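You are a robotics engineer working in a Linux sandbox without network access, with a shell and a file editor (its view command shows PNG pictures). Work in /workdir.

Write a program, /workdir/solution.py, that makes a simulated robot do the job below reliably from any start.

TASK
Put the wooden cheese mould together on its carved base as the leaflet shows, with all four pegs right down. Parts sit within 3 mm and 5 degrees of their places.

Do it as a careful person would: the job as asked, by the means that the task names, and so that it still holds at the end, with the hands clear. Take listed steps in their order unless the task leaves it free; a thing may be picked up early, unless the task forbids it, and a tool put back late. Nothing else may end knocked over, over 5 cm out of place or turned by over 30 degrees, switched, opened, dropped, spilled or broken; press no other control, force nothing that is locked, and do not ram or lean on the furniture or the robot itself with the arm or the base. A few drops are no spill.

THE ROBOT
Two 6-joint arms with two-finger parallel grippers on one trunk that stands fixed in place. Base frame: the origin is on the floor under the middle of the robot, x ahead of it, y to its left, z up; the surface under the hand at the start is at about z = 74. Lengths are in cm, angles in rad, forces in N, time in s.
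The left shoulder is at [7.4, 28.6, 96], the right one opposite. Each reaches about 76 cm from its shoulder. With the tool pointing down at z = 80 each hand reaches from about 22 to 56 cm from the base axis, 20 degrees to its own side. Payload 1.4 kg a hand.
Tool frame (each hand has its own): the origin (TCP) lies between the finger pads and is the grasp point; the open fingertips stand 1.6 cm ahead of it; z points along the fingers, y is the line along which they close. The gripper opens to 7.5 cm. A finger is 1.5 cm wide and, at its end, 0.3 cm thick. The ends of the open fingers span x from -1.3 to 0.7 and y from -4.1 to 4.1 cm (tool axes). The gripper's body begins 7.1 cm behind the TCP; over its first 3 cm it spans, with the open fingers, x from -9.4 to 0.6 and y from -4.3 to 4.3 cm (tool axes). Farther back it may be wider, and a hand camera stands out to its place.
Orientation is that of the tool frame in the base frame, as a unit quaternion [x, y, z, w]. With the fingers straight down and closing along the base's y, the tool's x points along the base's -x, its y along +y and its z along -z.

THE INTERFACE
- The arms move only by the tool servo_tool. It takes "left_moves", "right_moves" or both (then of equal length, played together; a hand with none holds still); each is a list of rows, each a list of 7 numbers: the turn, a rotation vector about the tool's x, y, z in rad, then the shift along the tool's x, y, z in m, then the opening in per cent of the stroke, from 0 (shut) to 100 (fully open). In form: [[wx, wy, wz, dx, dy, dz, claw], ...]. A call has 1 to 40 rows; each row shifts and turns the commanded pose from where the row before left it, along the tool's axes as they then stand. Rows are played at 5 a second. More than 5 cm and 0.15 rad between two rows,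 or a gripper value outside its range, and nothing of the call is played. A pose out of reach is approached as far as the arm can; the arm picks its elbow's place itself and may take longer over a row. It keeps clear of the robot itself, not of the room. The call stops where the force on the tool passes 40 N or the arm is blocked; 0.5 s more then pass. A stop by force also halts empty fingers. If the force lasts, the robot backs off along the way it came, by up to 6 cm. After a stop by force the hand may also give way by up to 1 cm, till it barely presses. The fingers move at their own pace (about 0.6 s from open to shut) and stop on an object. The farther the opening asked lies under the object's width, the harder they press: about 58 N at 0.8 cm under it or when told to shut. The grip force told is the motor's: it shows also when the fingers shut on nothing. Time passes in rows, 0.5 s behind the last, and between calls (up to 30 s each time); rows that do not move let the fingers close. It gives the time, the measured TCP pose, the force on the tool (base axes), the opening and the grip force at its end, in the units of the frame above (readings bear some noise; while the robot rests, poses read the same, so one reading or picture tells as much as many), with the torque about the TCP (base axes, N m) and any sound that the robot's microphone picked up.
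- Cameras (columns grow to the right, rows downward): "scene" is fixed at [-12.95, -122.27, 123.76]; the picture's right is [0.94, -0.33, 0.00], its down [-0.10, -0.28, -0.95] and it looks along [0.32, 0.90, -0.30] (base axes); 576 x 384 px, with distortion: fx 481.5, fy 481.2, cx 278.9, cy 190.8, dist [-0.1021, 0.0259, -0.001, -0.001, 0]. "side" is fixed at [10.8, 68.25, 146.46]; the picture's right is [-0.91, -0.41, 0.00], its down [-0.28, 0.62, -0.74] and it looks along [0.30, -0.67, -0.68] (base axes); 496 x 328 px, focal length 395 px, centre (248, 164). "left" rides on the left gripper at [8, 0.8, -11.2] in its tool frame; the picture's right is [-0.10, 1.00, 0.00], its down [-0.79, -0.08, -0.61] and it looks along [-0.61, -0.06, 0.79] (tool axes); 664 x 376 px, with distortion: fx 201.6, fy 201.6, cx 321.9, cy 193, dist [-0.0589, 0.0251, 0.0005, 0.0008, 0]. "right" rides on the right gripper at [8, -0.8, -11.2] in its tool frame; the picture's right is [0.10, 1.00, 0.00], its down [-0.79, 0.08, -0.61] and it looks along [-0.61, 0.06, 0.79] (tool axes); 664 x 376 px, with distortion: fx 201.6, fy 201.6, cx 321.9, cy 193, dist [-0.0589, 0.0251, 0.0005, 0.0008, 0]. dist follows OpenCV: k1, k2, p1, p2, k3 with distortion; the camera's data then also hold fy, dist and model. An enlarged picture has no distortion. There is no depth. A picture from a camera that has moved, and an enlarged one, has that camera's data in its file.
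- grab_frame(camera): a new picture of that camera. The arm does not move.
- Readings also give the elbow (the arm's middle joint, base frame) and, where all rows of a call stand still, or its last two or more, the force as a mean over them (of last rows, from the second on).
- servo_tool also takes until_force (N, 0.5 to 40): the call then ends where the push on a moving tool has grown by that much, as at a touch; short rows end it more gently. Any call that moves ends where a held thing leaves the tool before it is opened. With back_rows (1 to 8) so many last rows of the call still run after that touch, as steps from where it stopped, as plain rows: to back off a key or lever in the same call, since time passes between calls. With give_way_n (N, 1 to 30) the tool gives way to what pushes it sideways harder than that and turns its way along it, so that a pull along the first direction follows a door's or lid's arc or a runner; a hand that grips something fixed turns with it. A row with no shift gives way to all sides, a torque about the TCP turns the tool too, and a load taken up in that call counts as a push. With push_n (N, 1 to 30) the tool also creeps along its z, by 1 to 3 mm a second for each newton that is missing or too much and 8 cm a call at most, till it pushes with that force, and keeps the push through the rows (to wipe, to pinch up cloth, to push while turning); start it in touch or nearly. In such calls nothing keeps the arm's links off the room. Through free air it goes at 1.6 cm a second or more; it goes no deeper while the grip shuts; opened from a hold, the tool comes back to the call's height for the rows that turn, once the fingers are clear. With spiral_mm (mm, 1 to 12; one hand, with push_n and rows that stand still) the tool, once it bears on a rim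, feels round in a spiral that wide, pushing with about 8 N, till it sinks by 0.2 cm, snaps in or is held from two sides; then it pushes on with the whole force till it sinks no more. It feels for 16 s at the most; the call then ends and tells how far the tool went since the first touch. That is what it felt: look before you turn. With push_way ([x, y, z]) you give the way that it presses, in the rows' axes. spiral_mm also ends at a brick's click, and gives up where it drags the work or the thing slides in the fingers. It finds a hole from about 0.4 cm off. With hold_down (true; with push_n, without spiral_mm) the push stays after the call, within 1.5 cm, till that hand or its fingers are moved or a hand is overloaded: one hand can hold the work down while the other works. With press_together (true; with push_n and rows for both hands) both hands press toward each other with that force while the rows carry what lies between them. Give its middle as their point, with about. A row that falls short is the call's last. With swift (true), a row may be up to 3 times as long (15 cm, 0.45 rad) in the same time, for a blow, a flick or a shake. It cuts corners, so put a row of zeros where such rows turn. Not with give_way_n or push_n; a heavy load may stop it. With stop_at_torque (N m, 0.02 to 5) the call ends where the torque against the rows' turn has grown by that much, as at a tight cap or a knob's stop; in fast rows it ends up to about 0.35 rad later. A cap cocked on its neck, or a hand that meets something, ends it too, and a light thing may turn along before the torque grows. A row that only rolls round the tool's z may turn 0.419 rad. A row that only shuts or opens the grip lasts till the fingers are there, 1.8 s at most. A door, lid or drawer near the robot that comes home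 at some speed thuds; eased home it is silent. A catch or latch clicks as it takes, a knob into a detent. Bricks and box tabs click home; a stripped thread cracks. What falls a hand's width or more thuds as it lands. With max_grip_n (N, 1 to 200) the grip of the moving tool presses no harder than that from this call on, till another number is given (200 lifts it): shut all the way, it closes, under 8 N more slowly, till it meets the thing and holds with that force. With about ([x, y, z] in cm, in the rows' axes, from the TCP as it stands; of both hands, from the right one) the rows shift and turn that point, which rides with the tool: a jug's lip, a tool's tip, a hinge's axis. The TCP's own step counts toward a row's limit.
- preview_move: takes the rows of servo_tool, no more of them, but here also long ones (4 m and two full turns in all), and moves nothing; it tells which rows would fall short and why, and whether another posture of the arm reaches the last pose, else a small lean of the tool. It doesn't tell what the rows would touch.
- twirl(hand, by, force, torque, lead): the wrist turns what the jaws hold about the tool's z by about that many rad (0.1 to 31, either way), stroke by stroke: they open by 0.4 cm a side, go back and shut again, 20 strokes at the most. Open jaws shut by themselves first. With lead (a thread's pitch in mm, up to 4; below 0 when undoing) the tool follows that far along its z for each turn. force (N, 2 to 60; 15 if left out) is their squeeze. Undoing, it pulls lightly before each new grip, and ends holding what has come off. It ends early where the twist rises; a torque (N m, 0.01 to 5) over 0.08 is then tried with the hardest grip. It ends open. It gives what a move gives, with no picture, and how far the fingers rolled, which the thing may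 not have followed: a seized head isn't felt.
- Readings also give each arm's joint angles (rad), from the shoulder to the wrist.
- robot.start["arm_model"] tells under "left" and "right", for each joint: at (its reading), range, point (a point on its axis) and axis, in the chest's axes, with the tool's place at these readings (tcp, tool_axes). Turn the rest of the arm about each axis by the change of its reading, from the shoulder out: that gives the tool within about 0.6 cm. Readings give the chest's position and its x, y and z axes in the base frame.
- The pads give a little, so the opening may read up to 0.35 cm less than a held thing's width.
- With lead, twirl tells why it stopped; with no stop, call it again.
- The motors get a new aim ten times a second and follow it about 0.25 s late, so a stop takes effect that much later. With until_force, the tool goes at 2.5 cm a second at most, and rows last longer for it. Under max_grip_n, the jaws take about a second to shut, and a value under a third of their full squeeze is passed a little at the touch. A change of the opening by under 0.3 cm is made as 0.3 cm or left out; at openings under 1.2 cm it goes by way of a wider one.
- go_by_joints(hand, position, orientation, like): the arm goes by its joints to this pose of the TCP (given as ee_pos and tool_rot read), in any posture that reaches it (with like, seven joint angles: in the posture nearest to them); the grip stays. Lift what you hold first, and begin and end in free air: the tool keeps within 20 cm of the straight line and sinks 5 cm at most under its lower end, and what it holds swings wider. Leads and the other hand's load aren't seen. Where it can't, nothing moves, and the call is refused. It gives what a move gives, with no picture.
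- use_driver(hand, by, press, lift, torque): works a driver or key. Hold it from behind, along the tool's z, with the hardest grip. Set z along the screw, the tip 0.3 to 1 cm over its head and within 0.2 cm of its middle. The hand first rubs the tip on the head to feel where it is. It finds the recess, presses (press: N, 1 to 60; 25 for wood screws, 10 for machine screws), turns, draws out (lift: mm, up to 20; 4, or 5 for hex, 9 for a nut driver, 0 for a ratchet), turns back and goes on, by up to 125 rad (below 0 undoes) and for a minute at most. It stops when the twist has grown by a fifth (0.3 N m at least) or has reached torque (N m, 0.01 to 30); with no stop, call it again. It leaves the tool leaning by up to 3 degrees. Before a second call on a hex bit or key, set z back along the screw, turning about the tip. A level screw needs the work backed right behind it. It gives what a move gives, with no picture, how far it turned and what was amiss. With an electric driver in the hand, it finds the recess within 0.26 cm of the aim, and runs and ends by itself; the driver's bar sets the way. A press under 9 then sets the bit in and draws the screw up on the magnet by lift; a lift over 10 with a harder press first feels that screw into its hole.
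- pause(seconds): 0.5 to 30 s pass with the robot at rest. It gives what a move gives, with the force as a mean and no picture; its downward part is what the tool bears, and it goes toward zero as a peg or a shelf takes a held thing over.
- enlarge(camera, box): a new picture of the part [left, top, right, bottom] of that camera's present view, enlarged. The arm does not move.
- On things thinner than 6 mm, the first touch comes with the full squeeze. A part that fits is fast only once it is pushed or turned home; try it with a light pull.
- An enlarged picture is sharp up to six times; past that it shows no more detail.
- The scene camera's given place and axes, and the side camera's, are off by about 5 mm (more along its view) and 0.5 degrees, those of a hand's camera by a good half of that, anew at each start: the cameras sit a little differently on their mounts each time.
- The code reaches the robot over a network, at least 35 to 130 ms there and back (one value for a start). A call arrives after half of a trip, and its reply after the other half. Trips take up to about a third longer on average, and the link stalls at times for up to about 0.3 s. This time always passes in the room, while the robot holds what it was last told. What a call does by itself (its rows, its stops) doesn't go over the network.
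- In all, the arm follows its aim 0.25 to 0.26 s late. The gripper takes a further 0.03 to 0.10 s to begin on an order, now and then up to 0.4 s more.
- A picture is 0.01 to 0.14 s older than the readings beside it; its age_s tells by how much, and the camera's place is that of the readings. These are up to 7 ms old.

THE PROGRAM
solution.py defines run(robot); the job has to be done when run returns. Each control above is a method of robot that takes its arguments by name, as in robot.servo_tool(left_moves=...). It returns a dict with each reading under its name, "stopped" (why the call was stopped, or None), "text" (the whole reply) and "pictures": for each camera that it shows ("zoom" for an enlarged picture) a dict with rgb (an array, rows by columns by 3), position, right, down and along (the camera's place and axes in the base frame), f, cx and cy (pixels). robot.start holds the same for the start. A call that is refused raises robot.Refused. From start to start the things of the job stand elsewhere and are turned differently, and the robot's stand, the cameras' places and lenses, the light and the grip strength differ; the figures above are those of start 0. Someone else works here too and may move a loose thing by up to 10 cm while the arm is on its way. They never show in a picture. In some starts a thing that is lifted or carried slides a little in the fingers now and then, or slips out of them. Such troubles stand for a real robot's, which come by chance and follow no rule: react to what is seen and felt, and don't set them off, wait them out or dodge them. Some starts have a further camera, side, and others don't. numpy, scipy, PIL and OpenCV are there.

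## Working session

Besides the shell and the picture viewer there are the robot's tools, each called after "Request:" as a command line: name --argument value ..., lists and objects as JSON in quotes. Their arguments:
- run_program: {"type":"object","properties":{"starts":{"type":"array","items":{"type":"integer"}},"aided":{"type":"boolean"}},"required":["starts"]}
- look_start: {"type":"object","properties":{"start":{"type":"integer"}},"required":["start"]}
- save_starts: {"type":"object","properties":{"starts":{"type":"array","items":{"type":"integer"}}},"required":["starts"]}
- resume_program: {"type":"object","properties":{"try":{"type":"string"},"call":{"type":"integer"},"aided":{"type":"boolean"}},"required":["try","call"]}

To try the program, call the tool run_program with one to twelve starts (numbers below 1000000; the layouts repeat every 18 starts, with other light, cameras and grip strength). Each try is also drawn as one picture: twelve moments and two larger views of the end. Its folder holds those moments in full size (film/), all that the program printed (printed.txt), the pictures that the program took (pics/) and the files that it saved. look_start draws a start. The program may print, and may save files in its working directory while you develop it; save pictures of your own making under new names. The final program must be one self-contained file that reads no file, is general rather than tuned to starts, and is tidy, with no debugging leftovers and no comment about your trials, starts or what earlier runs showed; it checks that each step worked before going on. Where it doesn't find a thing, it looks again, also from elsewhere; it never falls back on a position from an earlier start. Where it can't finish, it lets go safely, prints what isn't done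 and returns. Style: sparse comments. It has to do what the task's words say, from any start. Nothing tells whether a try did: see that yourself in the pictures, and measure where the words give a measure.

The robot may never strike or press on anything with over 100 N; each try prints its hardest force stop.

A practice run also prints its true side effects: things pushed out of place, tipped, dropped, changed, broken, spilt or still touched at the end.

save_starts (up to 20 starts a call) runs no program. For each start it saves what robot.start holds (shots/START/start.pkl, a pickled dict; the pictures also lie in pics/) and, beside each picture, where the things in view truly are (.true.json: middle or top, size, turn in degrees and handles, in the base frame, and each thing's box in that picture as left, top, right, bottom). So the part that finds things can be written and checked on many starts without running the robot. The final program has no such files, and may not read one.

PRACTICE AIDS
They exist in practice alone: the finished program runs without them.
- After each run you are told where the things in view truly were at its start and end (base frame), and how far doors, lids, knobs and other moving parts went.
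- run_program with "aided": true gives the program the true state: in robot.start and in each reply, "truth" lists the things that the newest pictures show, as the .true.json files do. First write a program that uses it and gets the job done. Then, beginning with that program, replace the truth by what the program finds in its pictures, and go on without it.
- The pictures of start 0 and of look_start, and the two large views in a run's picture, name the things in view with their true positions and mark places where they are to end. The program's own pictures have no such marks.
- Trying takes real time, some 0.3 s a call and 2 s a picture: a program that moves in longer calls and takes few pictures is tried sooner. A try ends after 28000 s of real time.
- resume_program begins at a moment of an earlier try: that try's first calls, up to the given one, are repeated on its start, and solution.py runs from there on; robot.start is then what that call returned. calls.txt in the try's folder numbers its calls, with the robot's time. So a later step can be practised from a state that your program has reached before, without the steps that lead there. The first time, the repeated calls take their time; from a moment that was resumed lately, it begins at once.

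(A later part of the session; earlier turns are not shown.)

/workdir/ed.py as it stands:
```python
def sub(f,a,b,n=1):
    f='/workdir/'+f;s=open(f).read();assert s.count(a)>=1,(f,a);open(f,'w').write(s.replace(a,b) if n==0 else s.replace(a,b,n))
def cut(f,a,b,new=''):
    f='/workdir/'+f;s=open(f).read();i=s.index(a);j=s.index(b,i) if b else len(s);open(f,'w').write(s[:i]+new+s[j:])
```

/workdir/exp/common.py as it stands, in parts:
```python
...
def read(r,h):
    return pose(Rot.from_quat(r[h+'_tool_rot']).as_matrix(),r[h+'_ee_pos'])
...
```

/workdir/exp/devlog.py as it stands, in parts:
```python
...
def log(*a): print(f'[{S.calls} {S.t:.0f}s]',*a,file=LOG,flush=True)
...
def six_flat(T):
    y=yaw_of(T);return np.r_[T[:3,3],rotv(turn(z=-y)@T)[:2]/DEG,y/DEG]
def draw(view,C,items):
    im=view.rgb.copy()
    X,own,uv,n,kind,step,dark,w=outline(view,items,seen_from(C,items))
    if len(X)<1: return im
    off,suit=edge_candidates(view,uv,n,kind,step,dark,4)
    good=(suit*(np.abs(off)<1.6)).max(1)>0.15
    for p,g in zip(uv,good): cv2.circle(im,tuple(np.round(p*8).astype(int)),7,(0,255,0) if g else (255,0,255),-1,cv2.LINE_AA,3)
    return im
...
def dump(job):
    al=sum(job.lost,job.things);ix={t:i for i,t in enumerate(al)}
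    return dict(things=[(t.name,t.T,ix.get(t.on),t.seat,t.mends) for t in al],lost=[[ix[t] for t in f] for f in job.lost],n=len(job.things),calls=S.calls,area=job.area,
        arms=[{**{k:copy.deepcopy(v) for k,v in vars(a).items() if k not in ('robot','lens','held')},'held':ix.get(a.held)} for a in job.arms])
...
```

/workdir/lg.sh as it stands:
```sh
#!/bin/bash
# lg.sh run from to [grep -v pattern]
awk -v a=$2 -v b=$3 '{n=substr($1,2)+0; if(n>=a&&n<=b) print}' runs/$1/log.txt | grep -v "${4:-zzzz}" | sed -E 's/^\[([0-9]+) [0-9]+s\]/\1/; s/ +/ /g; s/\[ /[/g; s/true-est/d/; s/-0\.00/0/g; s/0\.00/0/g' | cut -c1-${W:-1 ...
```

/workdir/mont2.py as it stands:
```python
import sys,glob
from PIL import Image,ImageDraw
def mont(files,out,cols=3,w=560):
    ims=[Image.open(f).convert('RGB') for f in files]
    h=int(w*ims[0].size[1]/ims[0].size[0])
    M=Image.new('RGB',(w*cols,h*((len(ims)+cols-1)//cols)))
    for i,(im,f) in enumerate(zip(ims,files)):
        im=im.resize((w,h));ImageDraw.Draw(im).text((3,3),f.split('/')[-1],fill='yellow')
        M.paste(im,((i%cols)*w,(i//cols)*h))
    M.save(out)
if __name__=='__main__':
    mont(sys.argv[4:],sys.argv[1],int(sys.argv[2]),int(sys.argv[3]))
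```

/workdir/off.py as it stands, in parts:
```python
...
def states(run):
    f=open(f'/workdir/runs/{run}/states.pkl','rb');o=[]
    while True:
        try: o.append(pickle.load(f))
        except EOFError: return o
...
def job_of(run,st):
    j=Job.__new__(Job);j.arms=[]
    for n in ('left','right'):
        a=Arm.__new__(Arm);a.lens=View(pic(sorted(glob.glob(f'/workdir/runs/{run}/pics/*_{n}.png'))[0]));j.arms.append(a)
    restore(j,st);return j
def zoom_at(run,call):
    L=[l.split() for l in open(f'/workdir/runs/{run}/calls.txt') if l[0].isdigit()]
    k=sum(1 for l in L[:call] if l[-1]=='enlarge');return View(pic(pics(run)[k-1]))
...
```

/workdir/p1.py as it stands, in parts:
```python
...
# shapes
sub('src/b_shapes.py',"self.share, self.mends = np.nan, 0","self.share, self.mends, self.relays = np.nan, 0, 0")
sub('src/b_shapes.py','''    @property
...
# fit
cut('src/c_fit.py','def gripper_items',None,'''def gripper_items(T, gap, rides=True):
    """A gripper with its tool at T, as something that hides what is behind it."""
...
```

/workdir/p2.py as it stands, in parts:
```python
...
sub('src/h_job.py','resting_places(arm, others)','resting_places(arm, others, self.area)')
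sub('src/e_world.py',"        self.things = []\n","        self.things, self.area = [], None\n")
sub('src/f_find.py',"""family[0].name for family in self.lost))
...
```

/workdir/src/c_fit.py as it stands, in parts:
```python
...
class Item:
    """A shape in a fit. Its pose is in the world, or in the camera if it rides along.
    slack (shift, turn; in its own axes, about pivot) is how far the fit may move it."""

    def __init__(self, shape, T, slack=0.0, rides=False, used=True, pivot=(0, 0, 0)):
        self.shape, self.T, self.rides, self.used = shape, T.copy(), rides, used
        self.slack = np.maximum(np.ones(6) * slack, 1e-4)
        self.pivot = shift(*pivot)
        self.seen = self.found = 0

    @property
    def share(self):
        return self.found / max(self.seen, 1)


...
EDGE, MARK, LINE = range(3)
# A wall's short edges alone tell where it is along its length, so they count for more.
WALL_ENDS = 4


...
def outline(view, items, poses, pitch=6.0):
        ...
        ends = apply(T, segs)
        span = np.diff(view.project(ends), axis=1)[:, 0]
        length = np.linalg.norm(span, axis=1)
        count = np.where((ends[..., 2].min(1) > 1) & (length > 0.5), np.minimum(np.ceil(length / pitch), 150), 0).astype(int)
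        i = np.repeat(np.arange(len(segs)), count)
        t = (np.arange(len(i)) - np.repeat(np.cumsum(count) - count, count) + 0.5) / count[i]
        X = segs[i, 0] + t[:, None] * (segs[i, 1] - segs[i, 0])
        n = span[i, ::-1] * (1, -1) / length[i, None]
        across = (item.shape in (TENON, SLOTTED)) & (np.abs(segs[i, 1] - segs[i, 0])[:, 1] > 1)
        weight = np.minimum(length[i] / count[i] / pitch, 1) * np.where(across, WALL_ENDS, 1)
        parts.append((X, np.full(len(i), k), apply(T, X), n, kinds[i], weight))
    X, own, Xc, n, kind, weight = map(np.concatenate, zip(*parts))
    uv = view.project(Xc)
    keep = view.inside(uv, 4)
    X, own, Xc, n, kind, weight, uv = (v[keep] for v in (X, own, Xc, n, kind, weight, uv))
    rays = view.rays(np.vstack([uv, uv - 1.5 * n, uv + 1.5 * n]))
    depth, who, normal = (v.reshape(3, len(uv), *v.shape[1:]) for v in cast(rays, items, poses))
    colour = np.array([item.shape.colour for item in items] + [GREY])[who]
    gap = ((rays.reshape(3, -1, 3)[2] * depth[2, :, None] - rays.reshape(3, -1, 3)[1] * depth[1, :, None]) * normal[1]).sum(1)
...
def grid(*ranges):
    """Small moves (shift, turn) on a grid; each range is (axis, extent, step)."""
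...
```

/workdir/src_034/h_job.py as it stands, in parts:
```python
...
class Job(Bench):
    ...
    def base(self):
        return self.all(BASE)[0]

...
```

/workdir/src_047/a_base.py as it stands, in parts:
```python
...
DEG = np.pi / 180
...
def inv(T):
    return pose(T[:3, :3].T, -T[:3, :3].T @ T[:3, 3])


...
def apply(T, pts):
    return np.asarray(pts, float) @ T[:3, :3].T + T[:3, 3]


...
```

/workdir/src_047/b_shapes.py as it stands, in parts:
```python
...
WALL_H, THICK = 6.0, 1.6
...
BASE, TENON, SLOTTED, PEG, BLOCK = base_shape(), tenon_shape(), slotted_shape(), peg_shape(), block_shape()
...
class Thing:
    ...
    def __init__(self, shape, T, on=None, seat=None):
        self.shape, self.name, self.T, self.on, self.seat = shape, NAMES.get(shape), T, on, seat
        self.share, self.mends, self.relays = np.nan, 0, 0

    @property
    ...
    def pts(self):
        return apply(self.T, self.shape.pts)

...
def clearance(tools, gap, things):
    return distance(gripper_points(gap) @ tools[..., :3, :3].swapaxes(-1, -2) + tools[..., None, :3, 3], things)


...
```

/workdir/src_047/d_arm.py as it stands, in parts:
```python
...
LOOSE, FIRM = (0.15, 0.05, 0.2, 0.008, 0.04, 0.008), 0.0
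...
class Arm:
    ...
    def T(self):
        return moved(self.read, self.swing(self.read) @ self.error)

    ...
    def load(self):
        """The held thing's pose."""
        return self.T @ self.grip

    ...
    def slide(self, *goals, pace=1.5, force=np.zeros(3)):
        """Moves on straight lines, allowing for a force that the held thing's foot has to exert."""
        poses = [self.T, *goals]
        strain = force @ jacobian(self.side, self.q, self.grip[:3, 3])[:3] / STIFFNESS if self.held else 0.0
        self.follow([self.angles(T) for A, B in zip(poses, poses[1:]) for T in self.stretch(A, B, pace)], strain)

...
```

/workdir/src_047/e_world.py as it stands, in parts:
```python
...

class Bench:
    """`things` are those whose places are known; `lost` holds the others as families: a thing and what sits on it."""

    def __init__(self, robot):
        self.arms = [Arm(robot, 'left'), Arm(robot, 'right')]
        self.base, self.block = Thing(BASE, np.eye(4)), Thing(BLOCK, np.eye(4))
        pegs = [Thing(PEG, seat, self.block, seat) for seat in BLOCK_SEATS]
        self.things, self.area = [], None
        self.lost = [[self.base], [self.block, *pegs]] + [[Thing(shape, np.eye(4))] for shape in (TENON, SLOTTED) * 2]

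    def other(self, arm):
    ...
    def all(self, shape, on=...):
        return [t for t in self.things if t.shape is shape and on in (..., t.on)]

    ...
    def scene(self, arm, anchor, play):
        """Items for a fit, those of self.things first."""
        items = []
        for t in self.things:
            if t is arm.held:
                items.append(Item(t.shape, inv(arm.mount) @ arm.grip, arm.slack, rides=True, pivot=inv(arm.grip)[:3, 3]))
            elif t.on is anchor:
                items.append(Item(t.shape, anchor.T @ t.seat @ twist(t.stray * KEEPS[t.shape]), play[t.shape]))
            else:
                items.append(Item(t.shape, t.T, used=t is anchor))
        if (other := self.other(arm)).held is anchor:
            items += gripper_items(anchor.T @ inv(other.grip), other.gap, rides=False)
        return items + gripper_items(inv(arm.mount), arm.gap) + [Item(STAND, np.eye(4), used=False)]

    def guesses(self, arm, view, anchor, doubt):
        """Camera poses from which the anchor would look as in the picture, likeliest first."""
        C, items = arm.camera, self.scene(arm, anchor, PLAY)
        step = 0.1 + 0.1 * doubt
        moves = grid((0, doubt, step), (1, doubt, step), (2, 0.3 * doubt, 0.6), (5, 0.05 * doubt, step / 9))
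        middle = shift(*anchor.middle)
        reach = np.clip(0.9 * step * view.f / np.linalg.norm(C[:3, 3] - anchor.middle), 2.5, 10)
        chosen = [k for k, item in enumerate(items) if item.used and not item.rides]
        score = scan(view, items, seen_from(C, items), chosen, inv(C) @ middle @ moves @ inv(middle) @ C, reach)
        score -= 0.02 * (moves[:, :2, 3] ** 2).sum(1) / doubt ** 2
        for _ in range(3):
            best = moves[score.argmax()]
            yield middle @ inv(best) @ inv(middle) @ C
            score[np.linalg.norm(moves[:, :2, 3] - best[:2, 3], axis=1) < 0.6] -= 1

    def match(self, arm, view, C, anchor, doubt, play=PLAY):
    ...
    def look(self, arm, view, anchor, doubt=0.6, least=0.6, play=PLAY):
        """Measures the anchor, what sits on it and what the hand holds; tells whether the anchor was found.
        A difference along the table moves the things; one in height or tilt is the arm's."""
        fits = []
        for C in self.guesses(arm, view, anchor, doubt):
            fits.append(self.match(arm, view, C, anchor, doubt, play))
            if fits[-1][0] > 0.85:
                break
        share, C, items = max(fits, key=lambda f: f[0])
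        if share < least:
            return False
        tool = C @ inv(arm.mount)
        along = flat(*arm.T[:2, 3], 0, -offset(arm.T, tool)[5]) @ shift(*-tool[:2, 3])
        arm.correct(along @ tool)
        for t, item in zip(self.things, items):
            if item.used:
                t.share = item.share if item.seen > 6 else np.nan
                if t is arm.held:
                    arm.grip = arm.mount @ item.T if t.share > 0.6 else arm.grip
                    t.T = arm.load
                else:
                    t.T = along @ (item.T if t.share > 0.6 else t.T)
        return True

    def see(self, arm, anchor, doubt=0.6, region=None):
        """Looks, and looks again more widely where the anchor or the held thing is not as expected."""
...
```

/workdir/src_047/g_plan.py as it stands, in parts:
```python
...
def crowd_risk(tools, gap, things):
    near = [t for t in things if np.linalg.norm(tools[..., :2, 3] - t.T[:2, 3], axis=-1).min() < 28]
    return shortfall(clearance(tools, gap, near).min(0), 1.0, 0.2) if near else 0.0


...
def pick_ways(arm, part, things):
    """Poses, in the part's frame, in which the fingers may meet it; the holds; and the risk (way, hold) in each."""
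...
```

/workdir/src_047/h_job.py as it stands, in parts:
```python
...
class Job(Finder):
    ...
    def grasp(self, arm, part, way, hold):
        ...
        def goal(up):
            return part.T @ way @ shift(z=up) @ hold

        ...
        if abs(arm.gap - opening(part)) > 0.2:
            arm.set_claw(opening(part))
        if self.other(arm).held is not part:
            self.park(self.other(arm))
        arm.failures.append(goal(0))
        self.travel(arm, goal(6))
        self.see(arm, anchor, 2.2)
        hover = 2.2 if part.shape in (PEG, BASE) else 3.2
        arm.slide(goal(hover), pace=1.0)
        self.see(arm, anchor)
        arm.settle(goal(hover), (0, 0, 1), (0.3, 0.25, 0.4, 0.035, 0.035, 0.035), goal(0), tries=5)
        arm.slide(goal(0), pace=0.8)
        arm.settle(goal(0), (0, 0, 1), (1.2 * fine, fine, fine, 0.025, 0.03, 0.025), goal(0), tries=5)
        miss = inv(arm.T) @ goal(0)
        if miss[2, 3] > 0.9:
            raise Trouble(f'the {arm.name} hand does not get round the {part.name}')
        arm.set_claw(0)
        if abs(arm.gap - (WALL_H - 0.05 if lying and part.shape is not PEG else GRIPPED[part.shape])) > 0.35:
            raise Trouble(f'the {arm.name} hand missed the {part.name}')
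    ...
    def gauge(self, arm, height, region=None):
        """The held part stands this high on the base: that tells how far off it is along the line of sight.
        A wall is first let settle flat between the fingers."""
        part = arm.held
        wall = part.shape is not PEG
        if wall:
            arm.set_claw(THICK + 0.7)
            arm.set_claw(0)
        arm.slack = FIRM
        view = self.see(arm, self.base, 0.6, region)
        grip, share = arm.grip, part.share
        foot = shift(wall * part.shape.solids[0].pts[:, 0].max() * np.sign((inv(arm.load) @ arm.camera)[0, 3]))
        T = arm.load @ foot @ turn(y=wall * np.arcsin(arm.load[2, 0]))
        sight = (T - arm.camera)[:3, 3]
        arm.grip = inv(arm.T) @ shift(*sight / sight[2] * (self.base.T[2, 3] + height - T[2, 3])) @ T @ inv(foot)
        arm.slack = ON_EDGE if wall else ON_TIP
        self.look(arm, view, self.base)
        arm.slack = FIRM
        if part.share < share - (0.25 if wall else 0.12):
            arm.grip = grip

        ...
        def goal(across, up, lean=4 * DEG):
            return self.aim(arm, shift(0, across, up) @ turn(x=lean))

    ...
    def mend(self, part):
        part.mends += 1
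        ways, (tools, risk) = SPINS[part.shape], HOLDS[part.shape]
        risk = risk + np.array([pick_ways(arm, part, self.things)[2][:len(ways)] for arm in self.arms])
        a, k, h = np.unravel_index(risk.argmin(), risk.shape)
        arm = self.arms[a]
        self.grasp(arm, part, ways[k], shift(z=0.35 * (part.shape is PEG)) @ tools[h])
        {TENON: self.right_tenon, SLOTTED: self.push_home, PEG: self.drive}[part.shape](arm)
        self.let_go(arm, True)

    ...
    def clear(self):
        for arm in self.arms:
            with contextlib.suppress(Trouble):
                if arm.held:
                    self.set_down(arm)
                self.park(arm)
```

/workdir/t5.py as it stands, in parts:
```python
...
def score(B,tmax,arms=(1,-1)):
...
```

```bash
cd /workdir && python3 - <<'E'
from ed import *
sub('src/c_fit.py',"""        across = (item.shape in (TENON, SLOTTED)) & (np.abs(segs[i, 1] - segs[i, 0])[:, 1] > 1)
        weight = np.minimum(length[i] / count[i] / pitch, 1) * np.where(across, WALL_ENDS, 1)
""","""        weight = np.minimum(length[i] / count[i] / pitch, 1) * np.where(np.ptp(segs[i, :, 1], axis=1) > 1, item.ends, 1)
""")
sub('src/c_fit.py',"# A wall's short edges alone tell where it is along its length, so they count for more.\nWALL_ENDS = 4\n","")
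sub('src/c_fit.py','''is how far the fit may move it."""''','''is how far the fit may move it; its edges along y count `ends` times."""''')
sub('src/c_fit.py',"used=True, pivot=(0, 0, 0)):","used=True, pivot=(0, 0, 0), ends=1):")
sub('src/c_fit.py',"self.shape, self.T, self.rides, self.used = shape, T.copy(), rides, used","self.shape, self.T, self.rides, self.used, self.ends = shape, T.copy(), rides, used, ends")
sub('src/e_world.py',"items.append(Item(t.shape, t.T, used=t is anchor))","items.append(Item(t.shape, t.T, used=t is anchor, ends=WALL_ENDS if t.shape in (TENON, SLOTTED) else 1))")
sub('src/e_world.py',"\n\nclass Bench:","# A lone wall's short edges are all that tells where it is along its length.\nWALL_ENDS = 4\n\n\nclass Bench:")
sub('src/e_world.py',"if fits[-1][0] > 0.85:","if fits[-1][0] > (0.85 if anchor is self.base else 0.94):")
E
sed -n 5,18p src/e_world.py
cat > /tmp/chain.py <<'E'
import os,sys
os.environ['OMP_NUM_THREADS']=os.environ['OPENBLAS_NUM_THREADS']='1'
exec(open('/workdir/off.py').read());cv2.setNumThreads(1)
exec(sys.argv[2])
D=pickle.load(open('/workdir/looks.pkl','rb'));o=[]
for (run,call,tag,st,_),(run2,call2,tag2,st2,_) in zip(D,D[1:]):
    if not('slotted' in st['things'][tag[2]][0] and tag[3] and tag[3][0]==2.2 and tag2[2]==tag[2] and call2==call+2): continue
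    j=job_of(run,st);arm=j.arms[tag[1]=='right'];anchor=j.things[tag[2]];view=zoom_at(run,call)
    sh=[];m=j.match
    def match(*a): r=m(*a);sh.append(r);return r
    j.match=match
    j.look(arm,view,anchor,*tag[3]);s1=max(r[0] for r in sh);sh.clear()
    a2=st2['arms'][tag[1]=='right'];arm.read,arm.q=a2['read'],a2['q']
    before=(inv(anchor.T)@arm.T)[:3,3];view=zoom_at(run,call2)
    j.look(arm,view,anchor,*tag2[3]);s2,C,items=max(sh,key=lambda r:r[0]);d=(inv(anchor.T)@arm.T)[:3,3]-before
    o.append((s1,s2,*np.abs(d)))
    if s2<.92 or np.linalg.norm(d)>.5:
        print(run,call,'%.2f %.2f'%(s1,s2),d);cv2.imwrite(f'/tmp/ch_{sys.argv[1]}_{run}_{call2}.jpg',draw(view,C,items)[...,::-1])
print(sys.argv[1],len(o),np.mean(o,0))
E
python3 /tmp/chain.py a 'WALL_ENDS=1' > /tmp/a.txt & python3 /tmp/chain.py b 'WALL_ENDS=4' > /tmp/b.txt; wait; cat /tmp/a.txt /tmp/b.txt
```

```text
# Shifts and turns in a thing's own axes: its play in a seat, the same when it may have ridden up,
# and how much of a measured offset it keeps.
PLAY = {TENON: (0.4, 0.08, 0.1, 0.015, 0.012, 0.012), SLOTTED: (0.15, 0.4, 0.05, 0.02, 0.006, 0.03),
        PEG: (0.06, 0.06, 0.4, 0.02, 0.02, 0)}
ASKEW = {TENON: (0.4, 0.06, 0.25, 0.015, 0.04, 0.012), SLOTTED: (0.08, 0.4, 0.2, 0.03, 0.03, 0.03),
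         PEG: (0.2, 0.06, 0.4, 0.03, 0.03, 0)}
KEEPS = {TENON: (1, 0.5, 0.3, 0.3, 0.3, 0.5), SLOTTED: (0.5, 1, 0.3, 0.3, 0.3, 1), PEG: (0.5, 0.5, 1, 0.5, 0.5, 0)}
STRAYS = {TENON: grid((0, 2.5, 0.1), (2, 0.6, 0.3)), SLOTTED: grid((1, 2.5, 0.1), (5, 0.1, 0.025)), PEG: grid((2, 3.5, 0.15))}
SLIPS = {LOOSE: grid((0, 1.2, 0.2), (2, 2.2, 0.2), (4, 0.45, 0.025)), IN_HOLE: grid((2, 1.2, 0.1))}
# A lone wall's short edges are all that tells where it is along its length.
WALL_ENDS = 4


class Bench:
043_start43 126 0.96 0.96 [-0.46  0.22  0.58]
043_start50 187 0.90 0.92 [ 0.00  0.06 -0.00]
043_start54 131 0.94 0.87 [ 0.61 -0.15  0.04]
047_start53 401 0.88 0.92 [ 0.03 -0.04  0.20]
047_start56 172 0.98 0.91 [ 0.00 -0.18 -0.03]
047_start58 137 0.96 0.98 [ 0.49 -0.16 -0.20]
047_start64 204 0.95 0.88 [0.31 0.03 0.04]
047_start65 182 0.85 0.88 [-0.15 -0.04 -0.51]
a 47 [0.95 0.95 0.10 0.05 0.09]
043_start40 266 0.98 0.96 [-0.33  0.31  0.46]
043_start43 126 0.96 0.96 [-0.45  0.22  0.58]
043_start54 131 0.94 0.87 [ 0.53 -0.16  0.05]
047_start53 401 0.94 0.91 [ 0.03 -0.02  0.17]
047_start64 204 0.95 0.88 [0.11 0.04 0.11]
b 47 [0.96 0.96 0.09 0.06 0.08]
```

```bash
cd /workdir && python3 mont2.py /tmp/m.png 3 560 runs/043_start54/fit131.jpg /tmp/ch_b_043_start54_133.jpg /tmp/ch_b_043_start43_128.jpg runs/047_start64/fit204.jpg /tmp/ch_b_047_start64_206.jpg /tmp/ch_b_047_start53_403.jpg
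```

```text
(no output)
```

View /tmp/m.png

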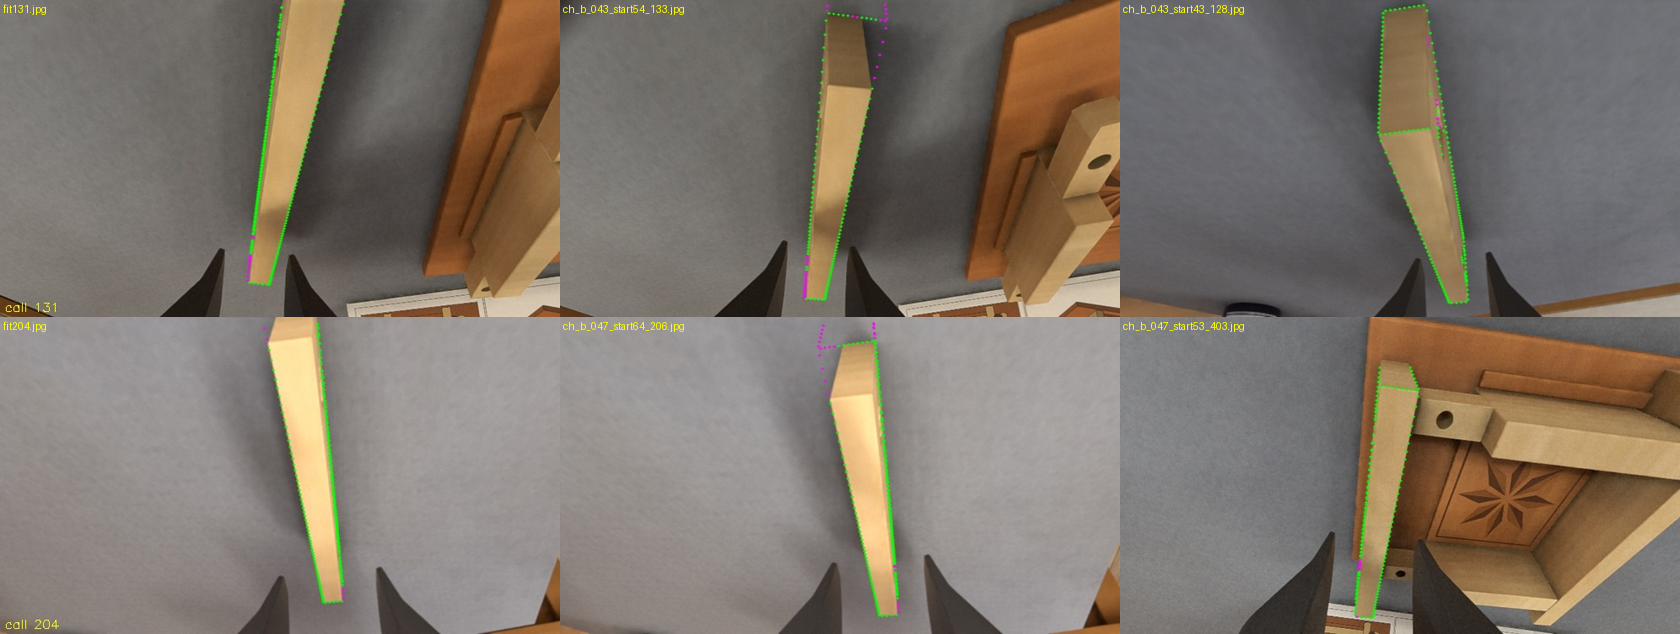

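```bash
cd /workdir && sed -i 's/j.look(arm,view,anchor,\*tag2\[3\])/j.look(arm,view,anchor,D2)/' /tmp/chain.py && (python3 /tmp/chain.py a 'D2=1.5' > /tmp/a.txt & python3 /tmp/chain.py b 'D2=2.2' > /tmp/b.txt; wait; cat /tmp/a.txt /tmp/b.txt); for r in "043_start54 134 140" "047_start64 207 213" "047_start65 185 191" "043_start43 129 135"; do W=160 ./lg.sh $r | grep HELD | head -1; done
```

```text
043_start40 266 0.98 0.96 [-0.33  0.32  0.46]
043_start43 126 0.96 0.96 [-0.45  0.23  0.58]
043_start54 131 0.94 0.86 [ 0.52 -0.16  0.08]
047_start53 401 0.94 0.91 [ 0.03 -0.01  0.18]
047_start64 204 0.95 0.96 [-1.63  0.38  1.32]
a 47 [0.96 0.96 0.13 0.07 0.11]
043_start40 266 0.98 0.96 [-0.33  0.32  0.47]
043_start43 126 0.96 0.96 [-0.45  0.23  0.58]
043_start54 131 0.94 0.95 [-1.78 -0.47  1.26]
047_start53 401 0.94 0.91 [ 0.03 -0.00  0.17]
047_start64 204 0.95 0.90 [ 0.76  0.01 -0.04]
b 47 [0.96 0.96 0.14 0.07 0.11]
212 HELD slott 0.75 [11.31 -0.45 7.26 -2.30 -2.88 -89.72] d [-0.14 -0.04 -0.55] grip [-1.30 -0.06 5.72]
191 HELD slott 0.85 [15.59 2.28 8.78 -5.76 -15.54 90.93] d [-0.02 -0.44 -1.85] grip [0.18 -0.02 5.36]
```

```bash
cd /workdir && python3 - <<'E'
from ed import *
sub('src/b_shapes.py',"        self.share, self.mends, self.relays = np.nan, 0, 0\n","        self.wall = shape in (TENON, SLOTTED)\n        self.share, self.mends, self.relays = np.nan, 0, 0\n")
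sub('src/e_world.py',"ends=WALL_ENDS if t.shape in (TENON, SLOTTED) else 1","ends=WALL_ENDS if t.wall else 1")
sub('src/e_world.py',"""        moves = grid((0, doubt, step), (1, doubt, step), (2, 0.3 * doubt, 0.6), (5, 0.05 * doubt, step / 9))
""","""        heights = (2, min(doubt, ZZ), ZS) if anchor.wall else (2, 0.3 * doubt, 0.6)
        moves = grid((0, doubt, step), (1, doubt, step), heights, (5, 0.05 * doubt, step / 9))
""")
sub('src/e_world.py',"WALL_ENDS = 4\n","WALL_ENDS = 4\nZZ,ZS=1.6,.4\n")
E
grep -n "is not PEG\|is PEG" src/h_job.py | head -20
(python3 /tmp/chain.py a 'D2=2.2' > /tmp/a.txt & python3 /tmp/chain.py b 'D2=1.8' > /tmp/b.txt; wait; cat /tmp/a.txt /tmp/b.txt)
```

```text
19:        anchor, fine, lying = part.on or part, 0.13 if part.shape is PEG else 0.22, part.lying
37:        if abs(arm.gap - (WALL_H - 0.05 if lying and part.shape is not PEG else GRIPPED[part.shape])) > 0.35:
52:        if seated and part.shape is PEG:
90:        wall = part.shape is not PEG
371:        if fallen := [t for t in parts if t.lying and shape is not PEG]:
420:        self.set_down(self.hand_over(arm) if part.lying and part.shape is not PEG else arm)
454:        if part.shape is PEG:
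481:        self.grasp(arm, part, ways[k], shift(z=0.35 * (part.shape is PEG)) @ tools[h])
507:        if arm.held.shape is PEG:
043_start40 266 0.98 0.96 [-0.33  0.32  0.47]
043_start43 126 0.96 0.96 [-0.46  0.23  0.59]
043_start54 131 0.94 0.95 [-1.79 -0.47  1.27]
047_start53 401 0.94 0.91 [ 0.03 -0.01  0.21]
047_start56 172 0.98 0.91 [-0.07 -0.19 -0.02]
047_start64 204 0.95 0.95 [-1.62  0.38  1.33]
047_start65 182 0.76 0.89 [-0.38 -0.07 -0.70]
a 47 [0.96 0.96 0.16 0.07 0.16]
043_start40 266 0.98 0.96 [-0.34  0.32  0.47]
043_start43 126 0.96 0.96 [-0.46  0.23  0.59]
043_start54 131 0.94 0.95 [-1.79 -0.47  1.26]
047_start53 401 0.94 0.84 [0.32 0.00 0.11]
047_start56 172 0.98 0.89 [ 1.38  0.02 -1.08]
047_start64 204 0.95 0.96 [-1.62  0.38  1.32]
047_start65 182 0.76 0.89 [-0.37 -0.06 -0.64]
b 47 [0.96 0.96 0.19 0.07 0.17]
```

```bash
cd /workdir && python3 - <<'E'
from ed import *
sub('src/e_world.py',"""        for _ in range(3):
            best = moves[score.argmax()]
            yield middle @ inv(best) @ inv(middle) @ C
            score[np.linalg.norm(moves[:, :2, 3] - best[:2, 3], axis=1) < 0.6] -= 1
""","""        for _ in range(NG if anchor.wall else 3):
            best = moves[score.argmax()]
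            yield middle @ inv(best) @ inv(middle) @ C
            score[np.linalg.norm((moves - best)[:, :3, 3] * (1, 1, anchor.wall), axis=1) < 0.6] -= 1
        yield C
""")
sub('src/e_world.py',"ZZ,ZS=1.6,.4","ZZ,ZS,NG=1.6,.4,10")
E
(python3 /tmp/chain.py a 'D2=2.2' > /tmp/a.txt & python3 /tmp/chain.py b 'D2=1.8' > /tmp/b.txt; wait; cat /tmp/a.txt /tmp/b.txt);  python3 mont2.py /tmp/m.png 3 560 /tmp/ch_a_047_start56_174.jpg /tmp/ch_a_047_start65_184.jpg runs/047_start65/fit182.jpg
```

```text
043_start40 266 0.98 0.96 [-0.33  0.32  0.47]
043_start43 126 0.96 0.96 [-0.46  0.23  0.59]
043_start54 131 0.94 0.95 [-1.79 -0.47  1.27]
047_start53 401 0.94 0.92 [0.05 0.01 0.02]
047_start64 204 0.95 0.95 [-1.62  0.38  1.33]
a 47 [0.96 0.96 0.17 0.07 0.14]
043_start40 266 0.98 0.96 [-0.33  0.32  0.47]
043_start43 126 0.96 0.96 [-0.46  0.23  0.59]
043_start54 131 0.94 0.95 [-1.79 -0.47  1.26]
047_start53 401 0.94 0.91 [0.04 0.00 0.15]
047_start64 204 0.95 0.96 [-1.62  0.38  1.32]
b 47 [0.96 0.96 0.16 0.07 0.14]
```

View /tmp/m.png

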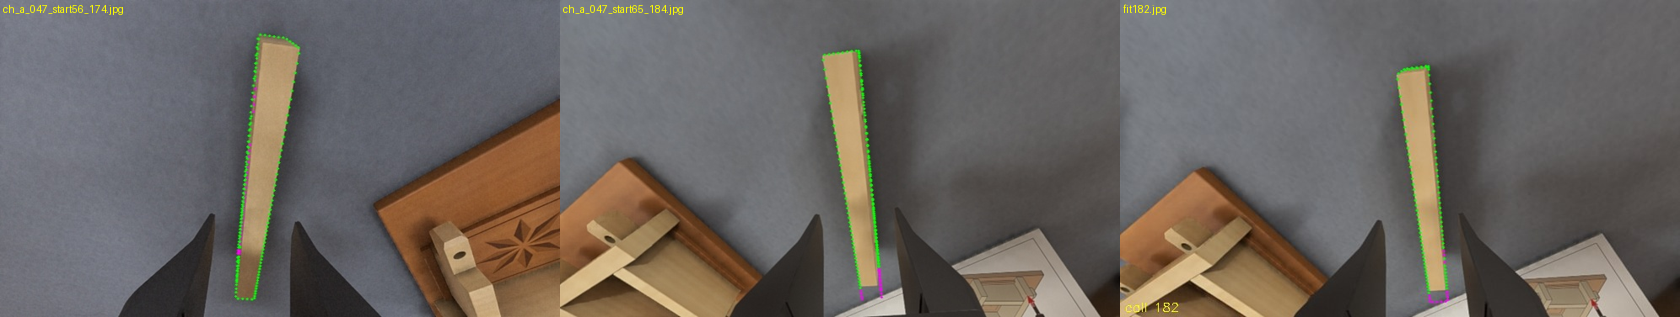

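```bash
cd /workdir && python3 - <<'E'
from ed import *
sub('src/e_world.py',"ZZ,ZS,NG=1.6,.4,10\n","")
sub('src/e_world.py',"(2, min(doubt, ZZ), ZS)","(2, min(doubt, 1.6), 0.4)")
sub('src/e_world.py',"range(NG if anchor.wall else 3)","range(10 if anchor.wall else 3)")
sub('src/h_job.py',"""        arm.slide(goal(hover), pace=1.0)
        self.see(arm, anchor)
""","""        arm.slide(goal(hover), pace=1.0)
        self.see(arm, anchor, 2.0 if anchor.wall else 0.6)
""")
sub('src/h_job.py',"WALL_H - 0.05 if lying and part.shape is not PEG else","WALL_H - 0.05 if lying and part.wall else")
sub('src/h_job.py',"""        part = arm.held
        wall = part.shape is not PEG
""","""        part, wall = arm.held, arm.held.wall
""")
sub('src/h_job.py',"if t.lying and shape is not PEG]","if t.lying and t.wall]")
sub('src/h_job.py',"if part.lying and part.shape is not PEG else arm","if part.lying and part.wall else arm")
E
cat > /tmp/ev2.py <<'E'
import os,sys
os.environ['OMP_NUM_THREADS']=os.environ['OPENBLAS_NUM_THREADS']='1'
exec(open('/workdir/off.py').read());cv2.setNumThreads(1)
name=sys.argv[1];exec(sys.argv[2])
D=pickle.load(open('/workdir/looks.pkl','rb'));out={}
for n,(run,call,tag,st,truth) in enumerate(D):
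    a=st['arms'][tag[1]=='right']
    if a['held'] is None or a['slack']!=LOOSE or st['things'][tag[2]][0]!='base' or tag[3] and tag[3][0] in (2,3,4): continue
    j=job_of(run,st);arm=j.arms[tag[1]=='right'];anchor=j.things[tag[2]];view=zoom_at(run,call)
    ok=j.look(arm,view,anchor,*tag[3])
    rows=[]
    for t,tr in zip([t for t in j.things if t is arm.held or (t.on is anchor and anchor.shape is BASE)],truth):
        if tr is not None and t is arm.held:
            T=inv(anchor.T)@t.T;d=tr-apply(T,(0,0,t.shape.pts[:,2].max()/2))
            out[n]=(run,call,t.name,t.share,d if t.shape is PEG else d@T[:3,:3])
pickle.dump(out,open(f'/tmp/ev_{name}.pkl','wb'))
E
python3 /tmp/ev2.py a 'pass' & python3 /tmp/ev2.py b 'SLIPS[LOOSE]=grid((0,2.6,.2),(2,2.2,.2),(4,.45,.025))'; wait
cat > /tmp/cmp3.py <<'E'
import pickle,sys,numpy as np
np.set_printoptions(precision=2,suppress=True,linewidth=200,floatmode='fixed')
A,B=[pickle.load(open(f'/tmp/ev_{n}.pkl','rb')) for n in 'ab']
print(len(A))
for k in A:
    a,b=A[k],B[k]
    if np.linalg.norm(a[4]-b[4])>.1 or 4>np.linalg.norm(b[4])>.7: print(*a[:3],'%.2f %.2f'%(a[3],b[3]),a[4],b[4])
E
python3 /tmp/cmp3.py
```

```text
380
043_start54 142 slotted wall 0.66 1.00 [ 0.45  0.15 -1.40] [ 0.21  0.11 -0.24]
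047_start53 192 slotted wall 0.82 0.82 [2.54 0.07 0.33] [2.54 0.07 0.33]
047_start53 194 slotted wall 0.84 0.84 [ 2.08 -0.03  0.32] [ 2.08 -0.03  0.32]
047_start53 206 slotted wall 0.80 0.95 [ 2.07 -0.00  0.21] [ 0.08 -0.03  0.63]
047_start53 245 slotted wall 0.74 0.86 [ 1.90  0.05 -0.19] [ 0.36  0.05 -0.07]
047_start53 251 slotted wall 0.72 0.82 [ 1.97  0.00 -0.24] [ 0.44 -0.00 -0.17]
047_start53 257 slotted wall 0.73 0.73 [ 2.01  0.07 -0.29] [ 2.01  0.07 -0.29]
047_start53 260 slotted wall 0.79 0.95 [ 1.40 -0.01 -0.30] [ 0.05 -0.01 -0.18]
047_start53 264 slotted wall 0.79 0.79 [ 1.41  0.10 -0.58] [ 1.41  0.10 -0.58]
047_start53 268 slotted wall 0.81 0.81 [ 1.41  0.10 -0.75] [ 1.41  0.10 -0.75]
047_start53 272 slotted wall 0.78 0.78 [ 1.42  0.09 -0.79] [ 1.42  0.09 -0.79]
047_start65 191 slotted wall 0.85 0.85 [-0.92  0.19 -1.65] [-0.92  0.19 -1.65]
047_start65 193 slotted wall 0.96 0.96 [-0.54  0.04 -1.16] [-0.54  0.04 -1.16]
047_start65 205 slotted wall 1.00 1.00 [-0.45  0.05 -0.93] [-0.45  0.05 -0.93]
```

```bash
cd /workdir && python3 - <<'E'
from ed import *
sub('src/e_world.py',"grid((0, 1.2, 0.2), (2, 2.2, 0.2)","grid((0, 2.6, 0.2), (2, 2.2, 0.2)")
E
grep -E "MOVE|MEND|TROUBLE|faults" runs/047_start51/log.txt | cut -c1-130 | sed -n '8,60p'; W=150 ./lg.sh 047_start51 552 570 '\]        *\(tenon\)'
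```

```text
[212 357s] faults ['t0.1', 't0.6']
[212 357s] MOVE slotted wall [41.13 -8.72] seat [5.80 0.00] risk 1.1 right skew 0 hold [-1.85  0.00  4.91] tilt 30 yaw 38
[224 382s] TROUBLE a slotted wall slipped out of the right hand
[252 426s] faults ['t0.1', 't0.6']
[287 497s] faults ['t0.1', 't0.6']
[287 497s] MOVE slotted wall [41.04 -8.43] seat [5.80 0.00] risk 1.1 right skew 0 hold [-1.85  0.00  4.91] tilt 30 yaw 38
[334 574s] faults ['t0.1', 't0.1', 's-0.0']
[334 574s] MOVE slotted wall [43.46 42.52] seat [-5.80  0.00] risk 0.0 left skew 0 hold [-0.06  0.00  5.00] tilt 5 yaw 38
[368 634s] faults ['s-0.1', 't0.2', 't0.0', 's1.2']
[368 634s] MEND slotted wall [5.80 0.00] 1.17
[392 676s] faults ['s0.4', 't0.1', 't0.0', 's0.0']
[392 676s] MOVE peg [27.79  6.69] seat [7.20 5.82] risk 3.7 left skew 0 hold [-0.35  0.00  6.96] tilt 30 yaw -52
[441 752s] faults ['s0.5', 't0.0', 't0.1', 's0.8', 'p-0.1']
[441 752s] MOVE peg [26.60 14.33] seat [ 7.20 -5.82] risk 1.2 right skew 0 hold [-0.30  0.00  6.98] tilt 25 yaw 53
[491 833s] faults ['s0.2', 't0.2', 't0.0', 's0.6', 'p-0.0', 'p-0.2']
[491 833s] MOVE peg [27.03 11.54] seat [-7.20  5.82] risk 0.0 left skew 0 hold [-0.12  0.00  7.04] tilt 10 yaw -52
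[555 923s] faults ['s0.3', 't0.0', 't0.0', 's1.2', 'p0.3', 'p-0.1', 'p0.0']
[555 923s] MEND slotted wall [5.80 0.00] 1.22
[566 944s] TROUBLE the left hand missed the slotted wall
[593 989s] faults ['s1.9', 't0.0', 't0.0', 's2.2', 'p-0.2', 'p-0.1', 'p-0.2']
[593 989s] MEND slotted wall [-5.80  0.00] 1.94
[610 1012s] faults ['s0.2', 't0.0', 't0.0', 's1.5', 'p0.0', 'p-0.4', 'p-0.2']
[610 1012s] MEND slotted wall [5.80 0.00] 1.52
[629 1036s] faults ['s0.2', 't0.0', 't0.0', 's0.3', 'p-0.1', 'p-0.2', 'p-0.4']
[629 1036s] MOVE peg [28.37  2.44] seat [-7.20 -5.82] risk 0.0 left skew 0 hold [-0.06  0.00  7.05] tilt 5 yaw -54
[672 1104s] faults ['s0.5', 't0.0', 't0.0', 's1.1', 'p-0.2', 'p-0.1', 'p-0.6', 'p0.4']
552 slide miss [0.22 -0.02 0.53] [-0.14 -0.67 0.13] F [-0.2, 0.3, -0.1]
552 >> inspect
555 look left base 0.92 [47.43 10.84 -52.15] err [-0.16] [0.11 -0.01] f 339 
555 slott 0.92 [-5.85 0.03 1.38 0.11 0.03 90] d [0 -0.14 0.02]
555 slott 0.88 [6.02 0.05 1.40 0.35 0.03 -90.33] d [0 -0.06 0]
555 peg 1.00 [7.17 -5.75 2.29 0.59 -0.33 0] d [0.02 0.01 0.01]
555 peg 0.99 [-7.18 5.84 2.19 -0.08 -0.05 0] d [0.01 -0.06 0.01]
555 peg 0.96 [7.43 5.93 2.22 -0.14 -1.91 -0.01] d [-0.14 -0.08 0.08]
555 look left base 0.92 [47.43 10.84 -52.16] err [-0.16] [0.11 -0.02] f 339 ASKEW
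555 slott 0.87 [-5.85 0.04 1.34 0.02 0.09 89.99] d [0.01 -0.15 0.06]
555 slott 0.89 [6.04 0.07 1.35 0.41 0.01 -90.39] d [-0.02 -0.08 0.05]
555 peg 0.99 [7.19 -5.74 2.25 0.32 -0.35 0] d [0 -0.02 0.05]
555 peg 0.99 [-7.17 5.83 2.19 -0.12 -0.17 0] d [0.01 -0.06 0.01]
555 peg 0.98 [7.36 5.93 2.20 -0.28 -1.67 0] d [-0.09 -0.09 0.10]
555 faults ['s0.3', 't0.0', 't0.0', 's1.2', 'p0.3', 'p-0.1', 'p0.0']
555 MEND slotted wall [5.80 0] 1.22
556 claw 3.2 3.26
560 look left base 0.86 [47.24 10.84 -52.04] err [-0.20] [-0.73 0.24] f 273 
560 slott 0.84 [-5.86 0.01 1.38 0.29 0.05 89.72] d [0 -0.12 0.02]
560 slott 0.98 [5.99 0.05 1.39 -0.16 -0.03 -90.24] d [0 -0.07 0.01]
560 peg 0.99 [7.18 -5.74 2.34 0.27 -0.18 0] d [-0.01 -0.02 -0.04]
560 peg 1.00 [-7.17 5.84 2.18 -0.39 -0.10 0] d [0.01 -0.09 0.02]
560 peg 1.00 [7.40 5.93 2.36 0.07 -2.04 0] d [-0.10 -0.06 -0.06]
561 slide miss [0.04 0.07 -0.31] [0.31 0.15 0.15] F [-3.0, 1.8, -0.2]
562 look left base 0.90 [47.23 10.79 -52.07] err [-0.21] [-0.80 0.15] f 270 
562 slott 0.92 [-5.84 0.01 1.38 0.18 0.04 89.58] d [-0.01 -0.12 0.02]
562 slott 0.96 [6.00 0.04 1.40 -0.02 -0.02 -90.26] d [0 -0.06 0]
562 peg 1.00 [7.18 -5.73 2.37 0.13 -0.17 0] d [-0.01 -0.04 -0.07]
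562 peg 1.00 [-7.18 5.84 2.17 -0.40 -0.11 0] d [0.02 -0.09 0.03]
562 peg 0.95 [7.42 5.92 2.42 0.16 -2.27 0] d [-0.11 -0.05 -0.12]
563 slide miss [-0.08 0.14 -0.36] [0.51 0.41 0.17] F [1.1, 0.2, 0.9]
565 settle True 2 [-0.07 0.10 -0.12] [0.40 0.20 0.13]
566 claw 0 1.98
566 TROUBLE the left hand missed the slotted wall
566 >> back_off
568 claw 3.58 3.59
569 slide miss [0.17 -0.20 0.76] [-0.50 -0.71 0.03] F [1.2, -1.5, 0.0]
569 >> back_off
570 >> survey
```

```bash
cd /workdir && python3 mont2.py /tmp/m.png 2 664 runs/047_start51/fit560.jpg runs/047_start51/fit562.jpg; python3 - <<'E'
exec(open('/workdir/off.py').read())
for tag,st in states('047_start51'):
    if tag[0]=='back_off' and st['calls']==566:
        j=job_of('047_start51',st);a=j.arms[0]
        print(six_flat(inv(j.base.T)@a.T), (inv(j.base.T)@a.T)[:3,2], [clearance(a.T[None],g,[t for t in j.things if t.shape is PEG and t.on is j.base]) for g in (3.2,2,1.55)])
E
cat runs/04[37]*/log.txt | grep MEND | awk '{print $4,$NF}' | sort | awk '{printf "%s%s ",substr($1,1,1),$2}'
```

```text
[  6.06  -0.11   6.55 178.68  -0.09  90.72] [ 0.01  0.17 -0.99] [array([1.15]), array([0.55]), array([0.32])]
p1.50 s1.01 s1.01 s1.01 s1.04 s1.05 s1.06 s1.06 s1.13 s1.15 s1.15 s1.17 s1.17 s1.22 s1.25 s1.27 s1.48 s1.52 s1.58 s1.94 s2.09 s21.12 t1.04 t1.43 t1.89 
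```

View /tmp/m.png

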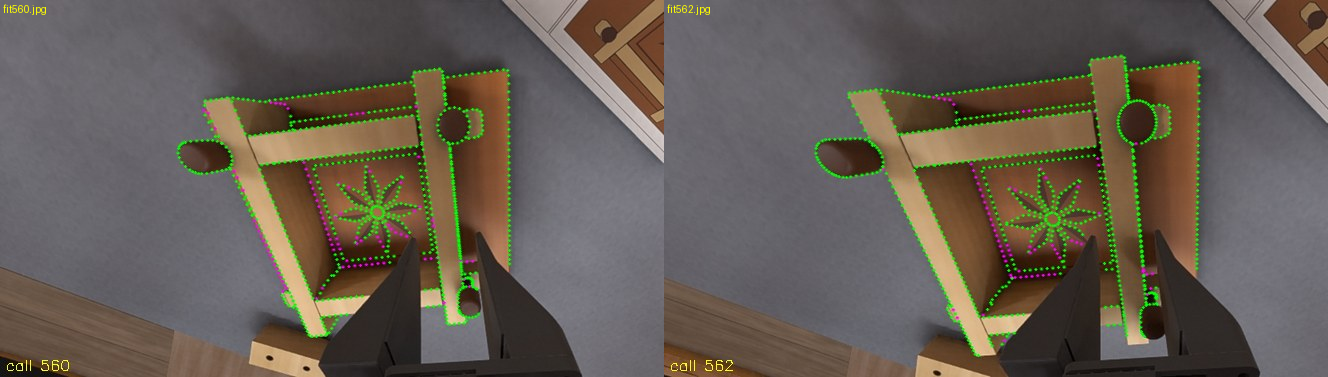

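```bash
cd /workdir && python3 - <<'E'
from ed import *
sub('src/h_job.py',"""        risk = risk + np.array([pick_ways(arm, part, self.things)[2][:len(ways)] for arm in self.arms])
""","""        pegs = [t for t in self.all(PEG, self.base) if t is not part]
        risk = risk + crowd_risk((part.T @ ways[:, None] @ tools)[None], THICK / 2, pegs)
        risk = risk + np.array([pick_ways(arm, part, self.things)[2][:len(ways)] for arm in self.arms])
""")
E
python3 - <<'E'
exec(open('/workdir/off.py').read())
import re,os
for run in sorted(os.listdir('/workdir/runs')):
  if re.match(r'04[37]_',run):
    L=[l for l in open(f'/workdir/runs/{run}/log.txt') if 'MEND' in l]
    for l,(tag,st) in zip(L,[x for x in states(run) if x[0][0]=='mend']):
        j=job_of(run,st);xy=np.array(re.findall(r'\[([^\]]*)\]',l)[1].split(),float)
        part=min([t for t in j.things if t.on is j.base],key=lambda t:np.linalg.norm(t.seat[:2,3]-xy))
        pegs=[t for t in j.all(PEG,j.base) if t is not part]
        if not pegs: continue
        def grasp(arm,part,way,hold):
            T=(part.T@way@hold)[None];print(run,st['calls'],part.name,len(pegs),arm.name,hold[:3,3],'tilt %.0f'%(np.arcsin(hold[0,2])/DEG),[clearance(T,g,pegs)[0].round(2) for g in (3.2,1.55,.8)]);raise Trouble
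        j.grasp=grasp
        try: j.mend(part)
        except Trouble: pass
E
./mk.sh exp/devlog.py exp/e12.py
```

```text
043_start39 270 slotted wall 1 right [-0.12  0.00  4.99] tilt 10 [np.float64(1.66), np.float64(1.38), np.float64(1.37)]
043_start40 433 slotted wall 1 right [-1.68  0.00  4.98] tilt 15 [np.float64(9.6), np.float64(9.61), np.float64(9.61)]
043_start43 367 tenon wall 1 right [-1.68  0.00  4.98] tilt 15 [np.float64(4.65), np.float64(4.32), np.float64(4.22)]
043_start43 392 slotted wall 1 left [-0.06  0.00  5.00] tilt 5 [np.float64(8.8), np.float64(8.8), np.float64(8.8)]
043_start50 366 slotted wall 3 left [-0.24  0.00  4.96] tilt 20 [np.float64(2.73), np.float64(2.55), np.float64(2.54)]
043_start54 303 slotted wall 1 right [-0.12  0.00  4.99] tilt 10 [np.float64(1.69), np.float64(1.41), np.float64(1.41)]
047_start51 555 slotted wall 3 left [-1.74  0.00  4.96] tilt 20 [np.float64(1.88), np.float64(1.59), np.float64(1.57)]
047_start51 593 slotted wall 3 left [-0.12  0.00  4.99] tilt 10 [np.float64(1.77), np.float64(1.38), np.float64(1.34)]
047_start51 610 slotted wall 3 left [-1.74  0.00  4.96] tilt 20 [np.float64(1.78), np.float64(1.46), np.float64(1.45)]
047_start53 538 slotted wall 2 right [-0.12  0.00  4.99] tilt 10 [np.float64(1.71), np.float64(1.4), np.float64(1.39)]
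047_start56 347 slotted wall 2 left [-1.74  0.00  4.96] tilt 20 [np.float64(3.8), np.float64(3.67), np.float64(3.66)]
047_start57 305 slotted wall 2 right [-0.12  0.00  4.99] tilt 10 [np.float64(1.69), np.float64(1.35), np.float64(1.34)]
047_start58 392 peg 2 right [-0.40  0.00  7.27] tilt 35 [np.float64(6.55), np.float64(6.55), np.float64(6.55)]
047_start58 414 slotted wall 3 left [-0.30  0.00  4.93] tilt 25 [np.float64(2.72), np.float64(2.49), np.float64(2.41)]
047_start60 291 slotted wall 1 right [-0.24  0.00  4.96] tilt 20 [np.float64(2.65), np.float64(2.46), np.float64(2.46)]
047_start62 295 slotted wall 2 left [-0.12  0.00  4.99] tilt 10 [np.float64(1.63), np.float64(1.41), np.float64(1.41)]
047_start65 370 slotted wall 2 left [-0.12  0.00  4.99] tilt 10 [np.float64(1.67), np.float64(1.34), np.float64(1.33)]
047_start65 486 slotted wall 4 left [-0.12  0.00  4.99] tilt 10 [np.float64(1.65), np.float64(1.31), np.float64(1.29)]
```

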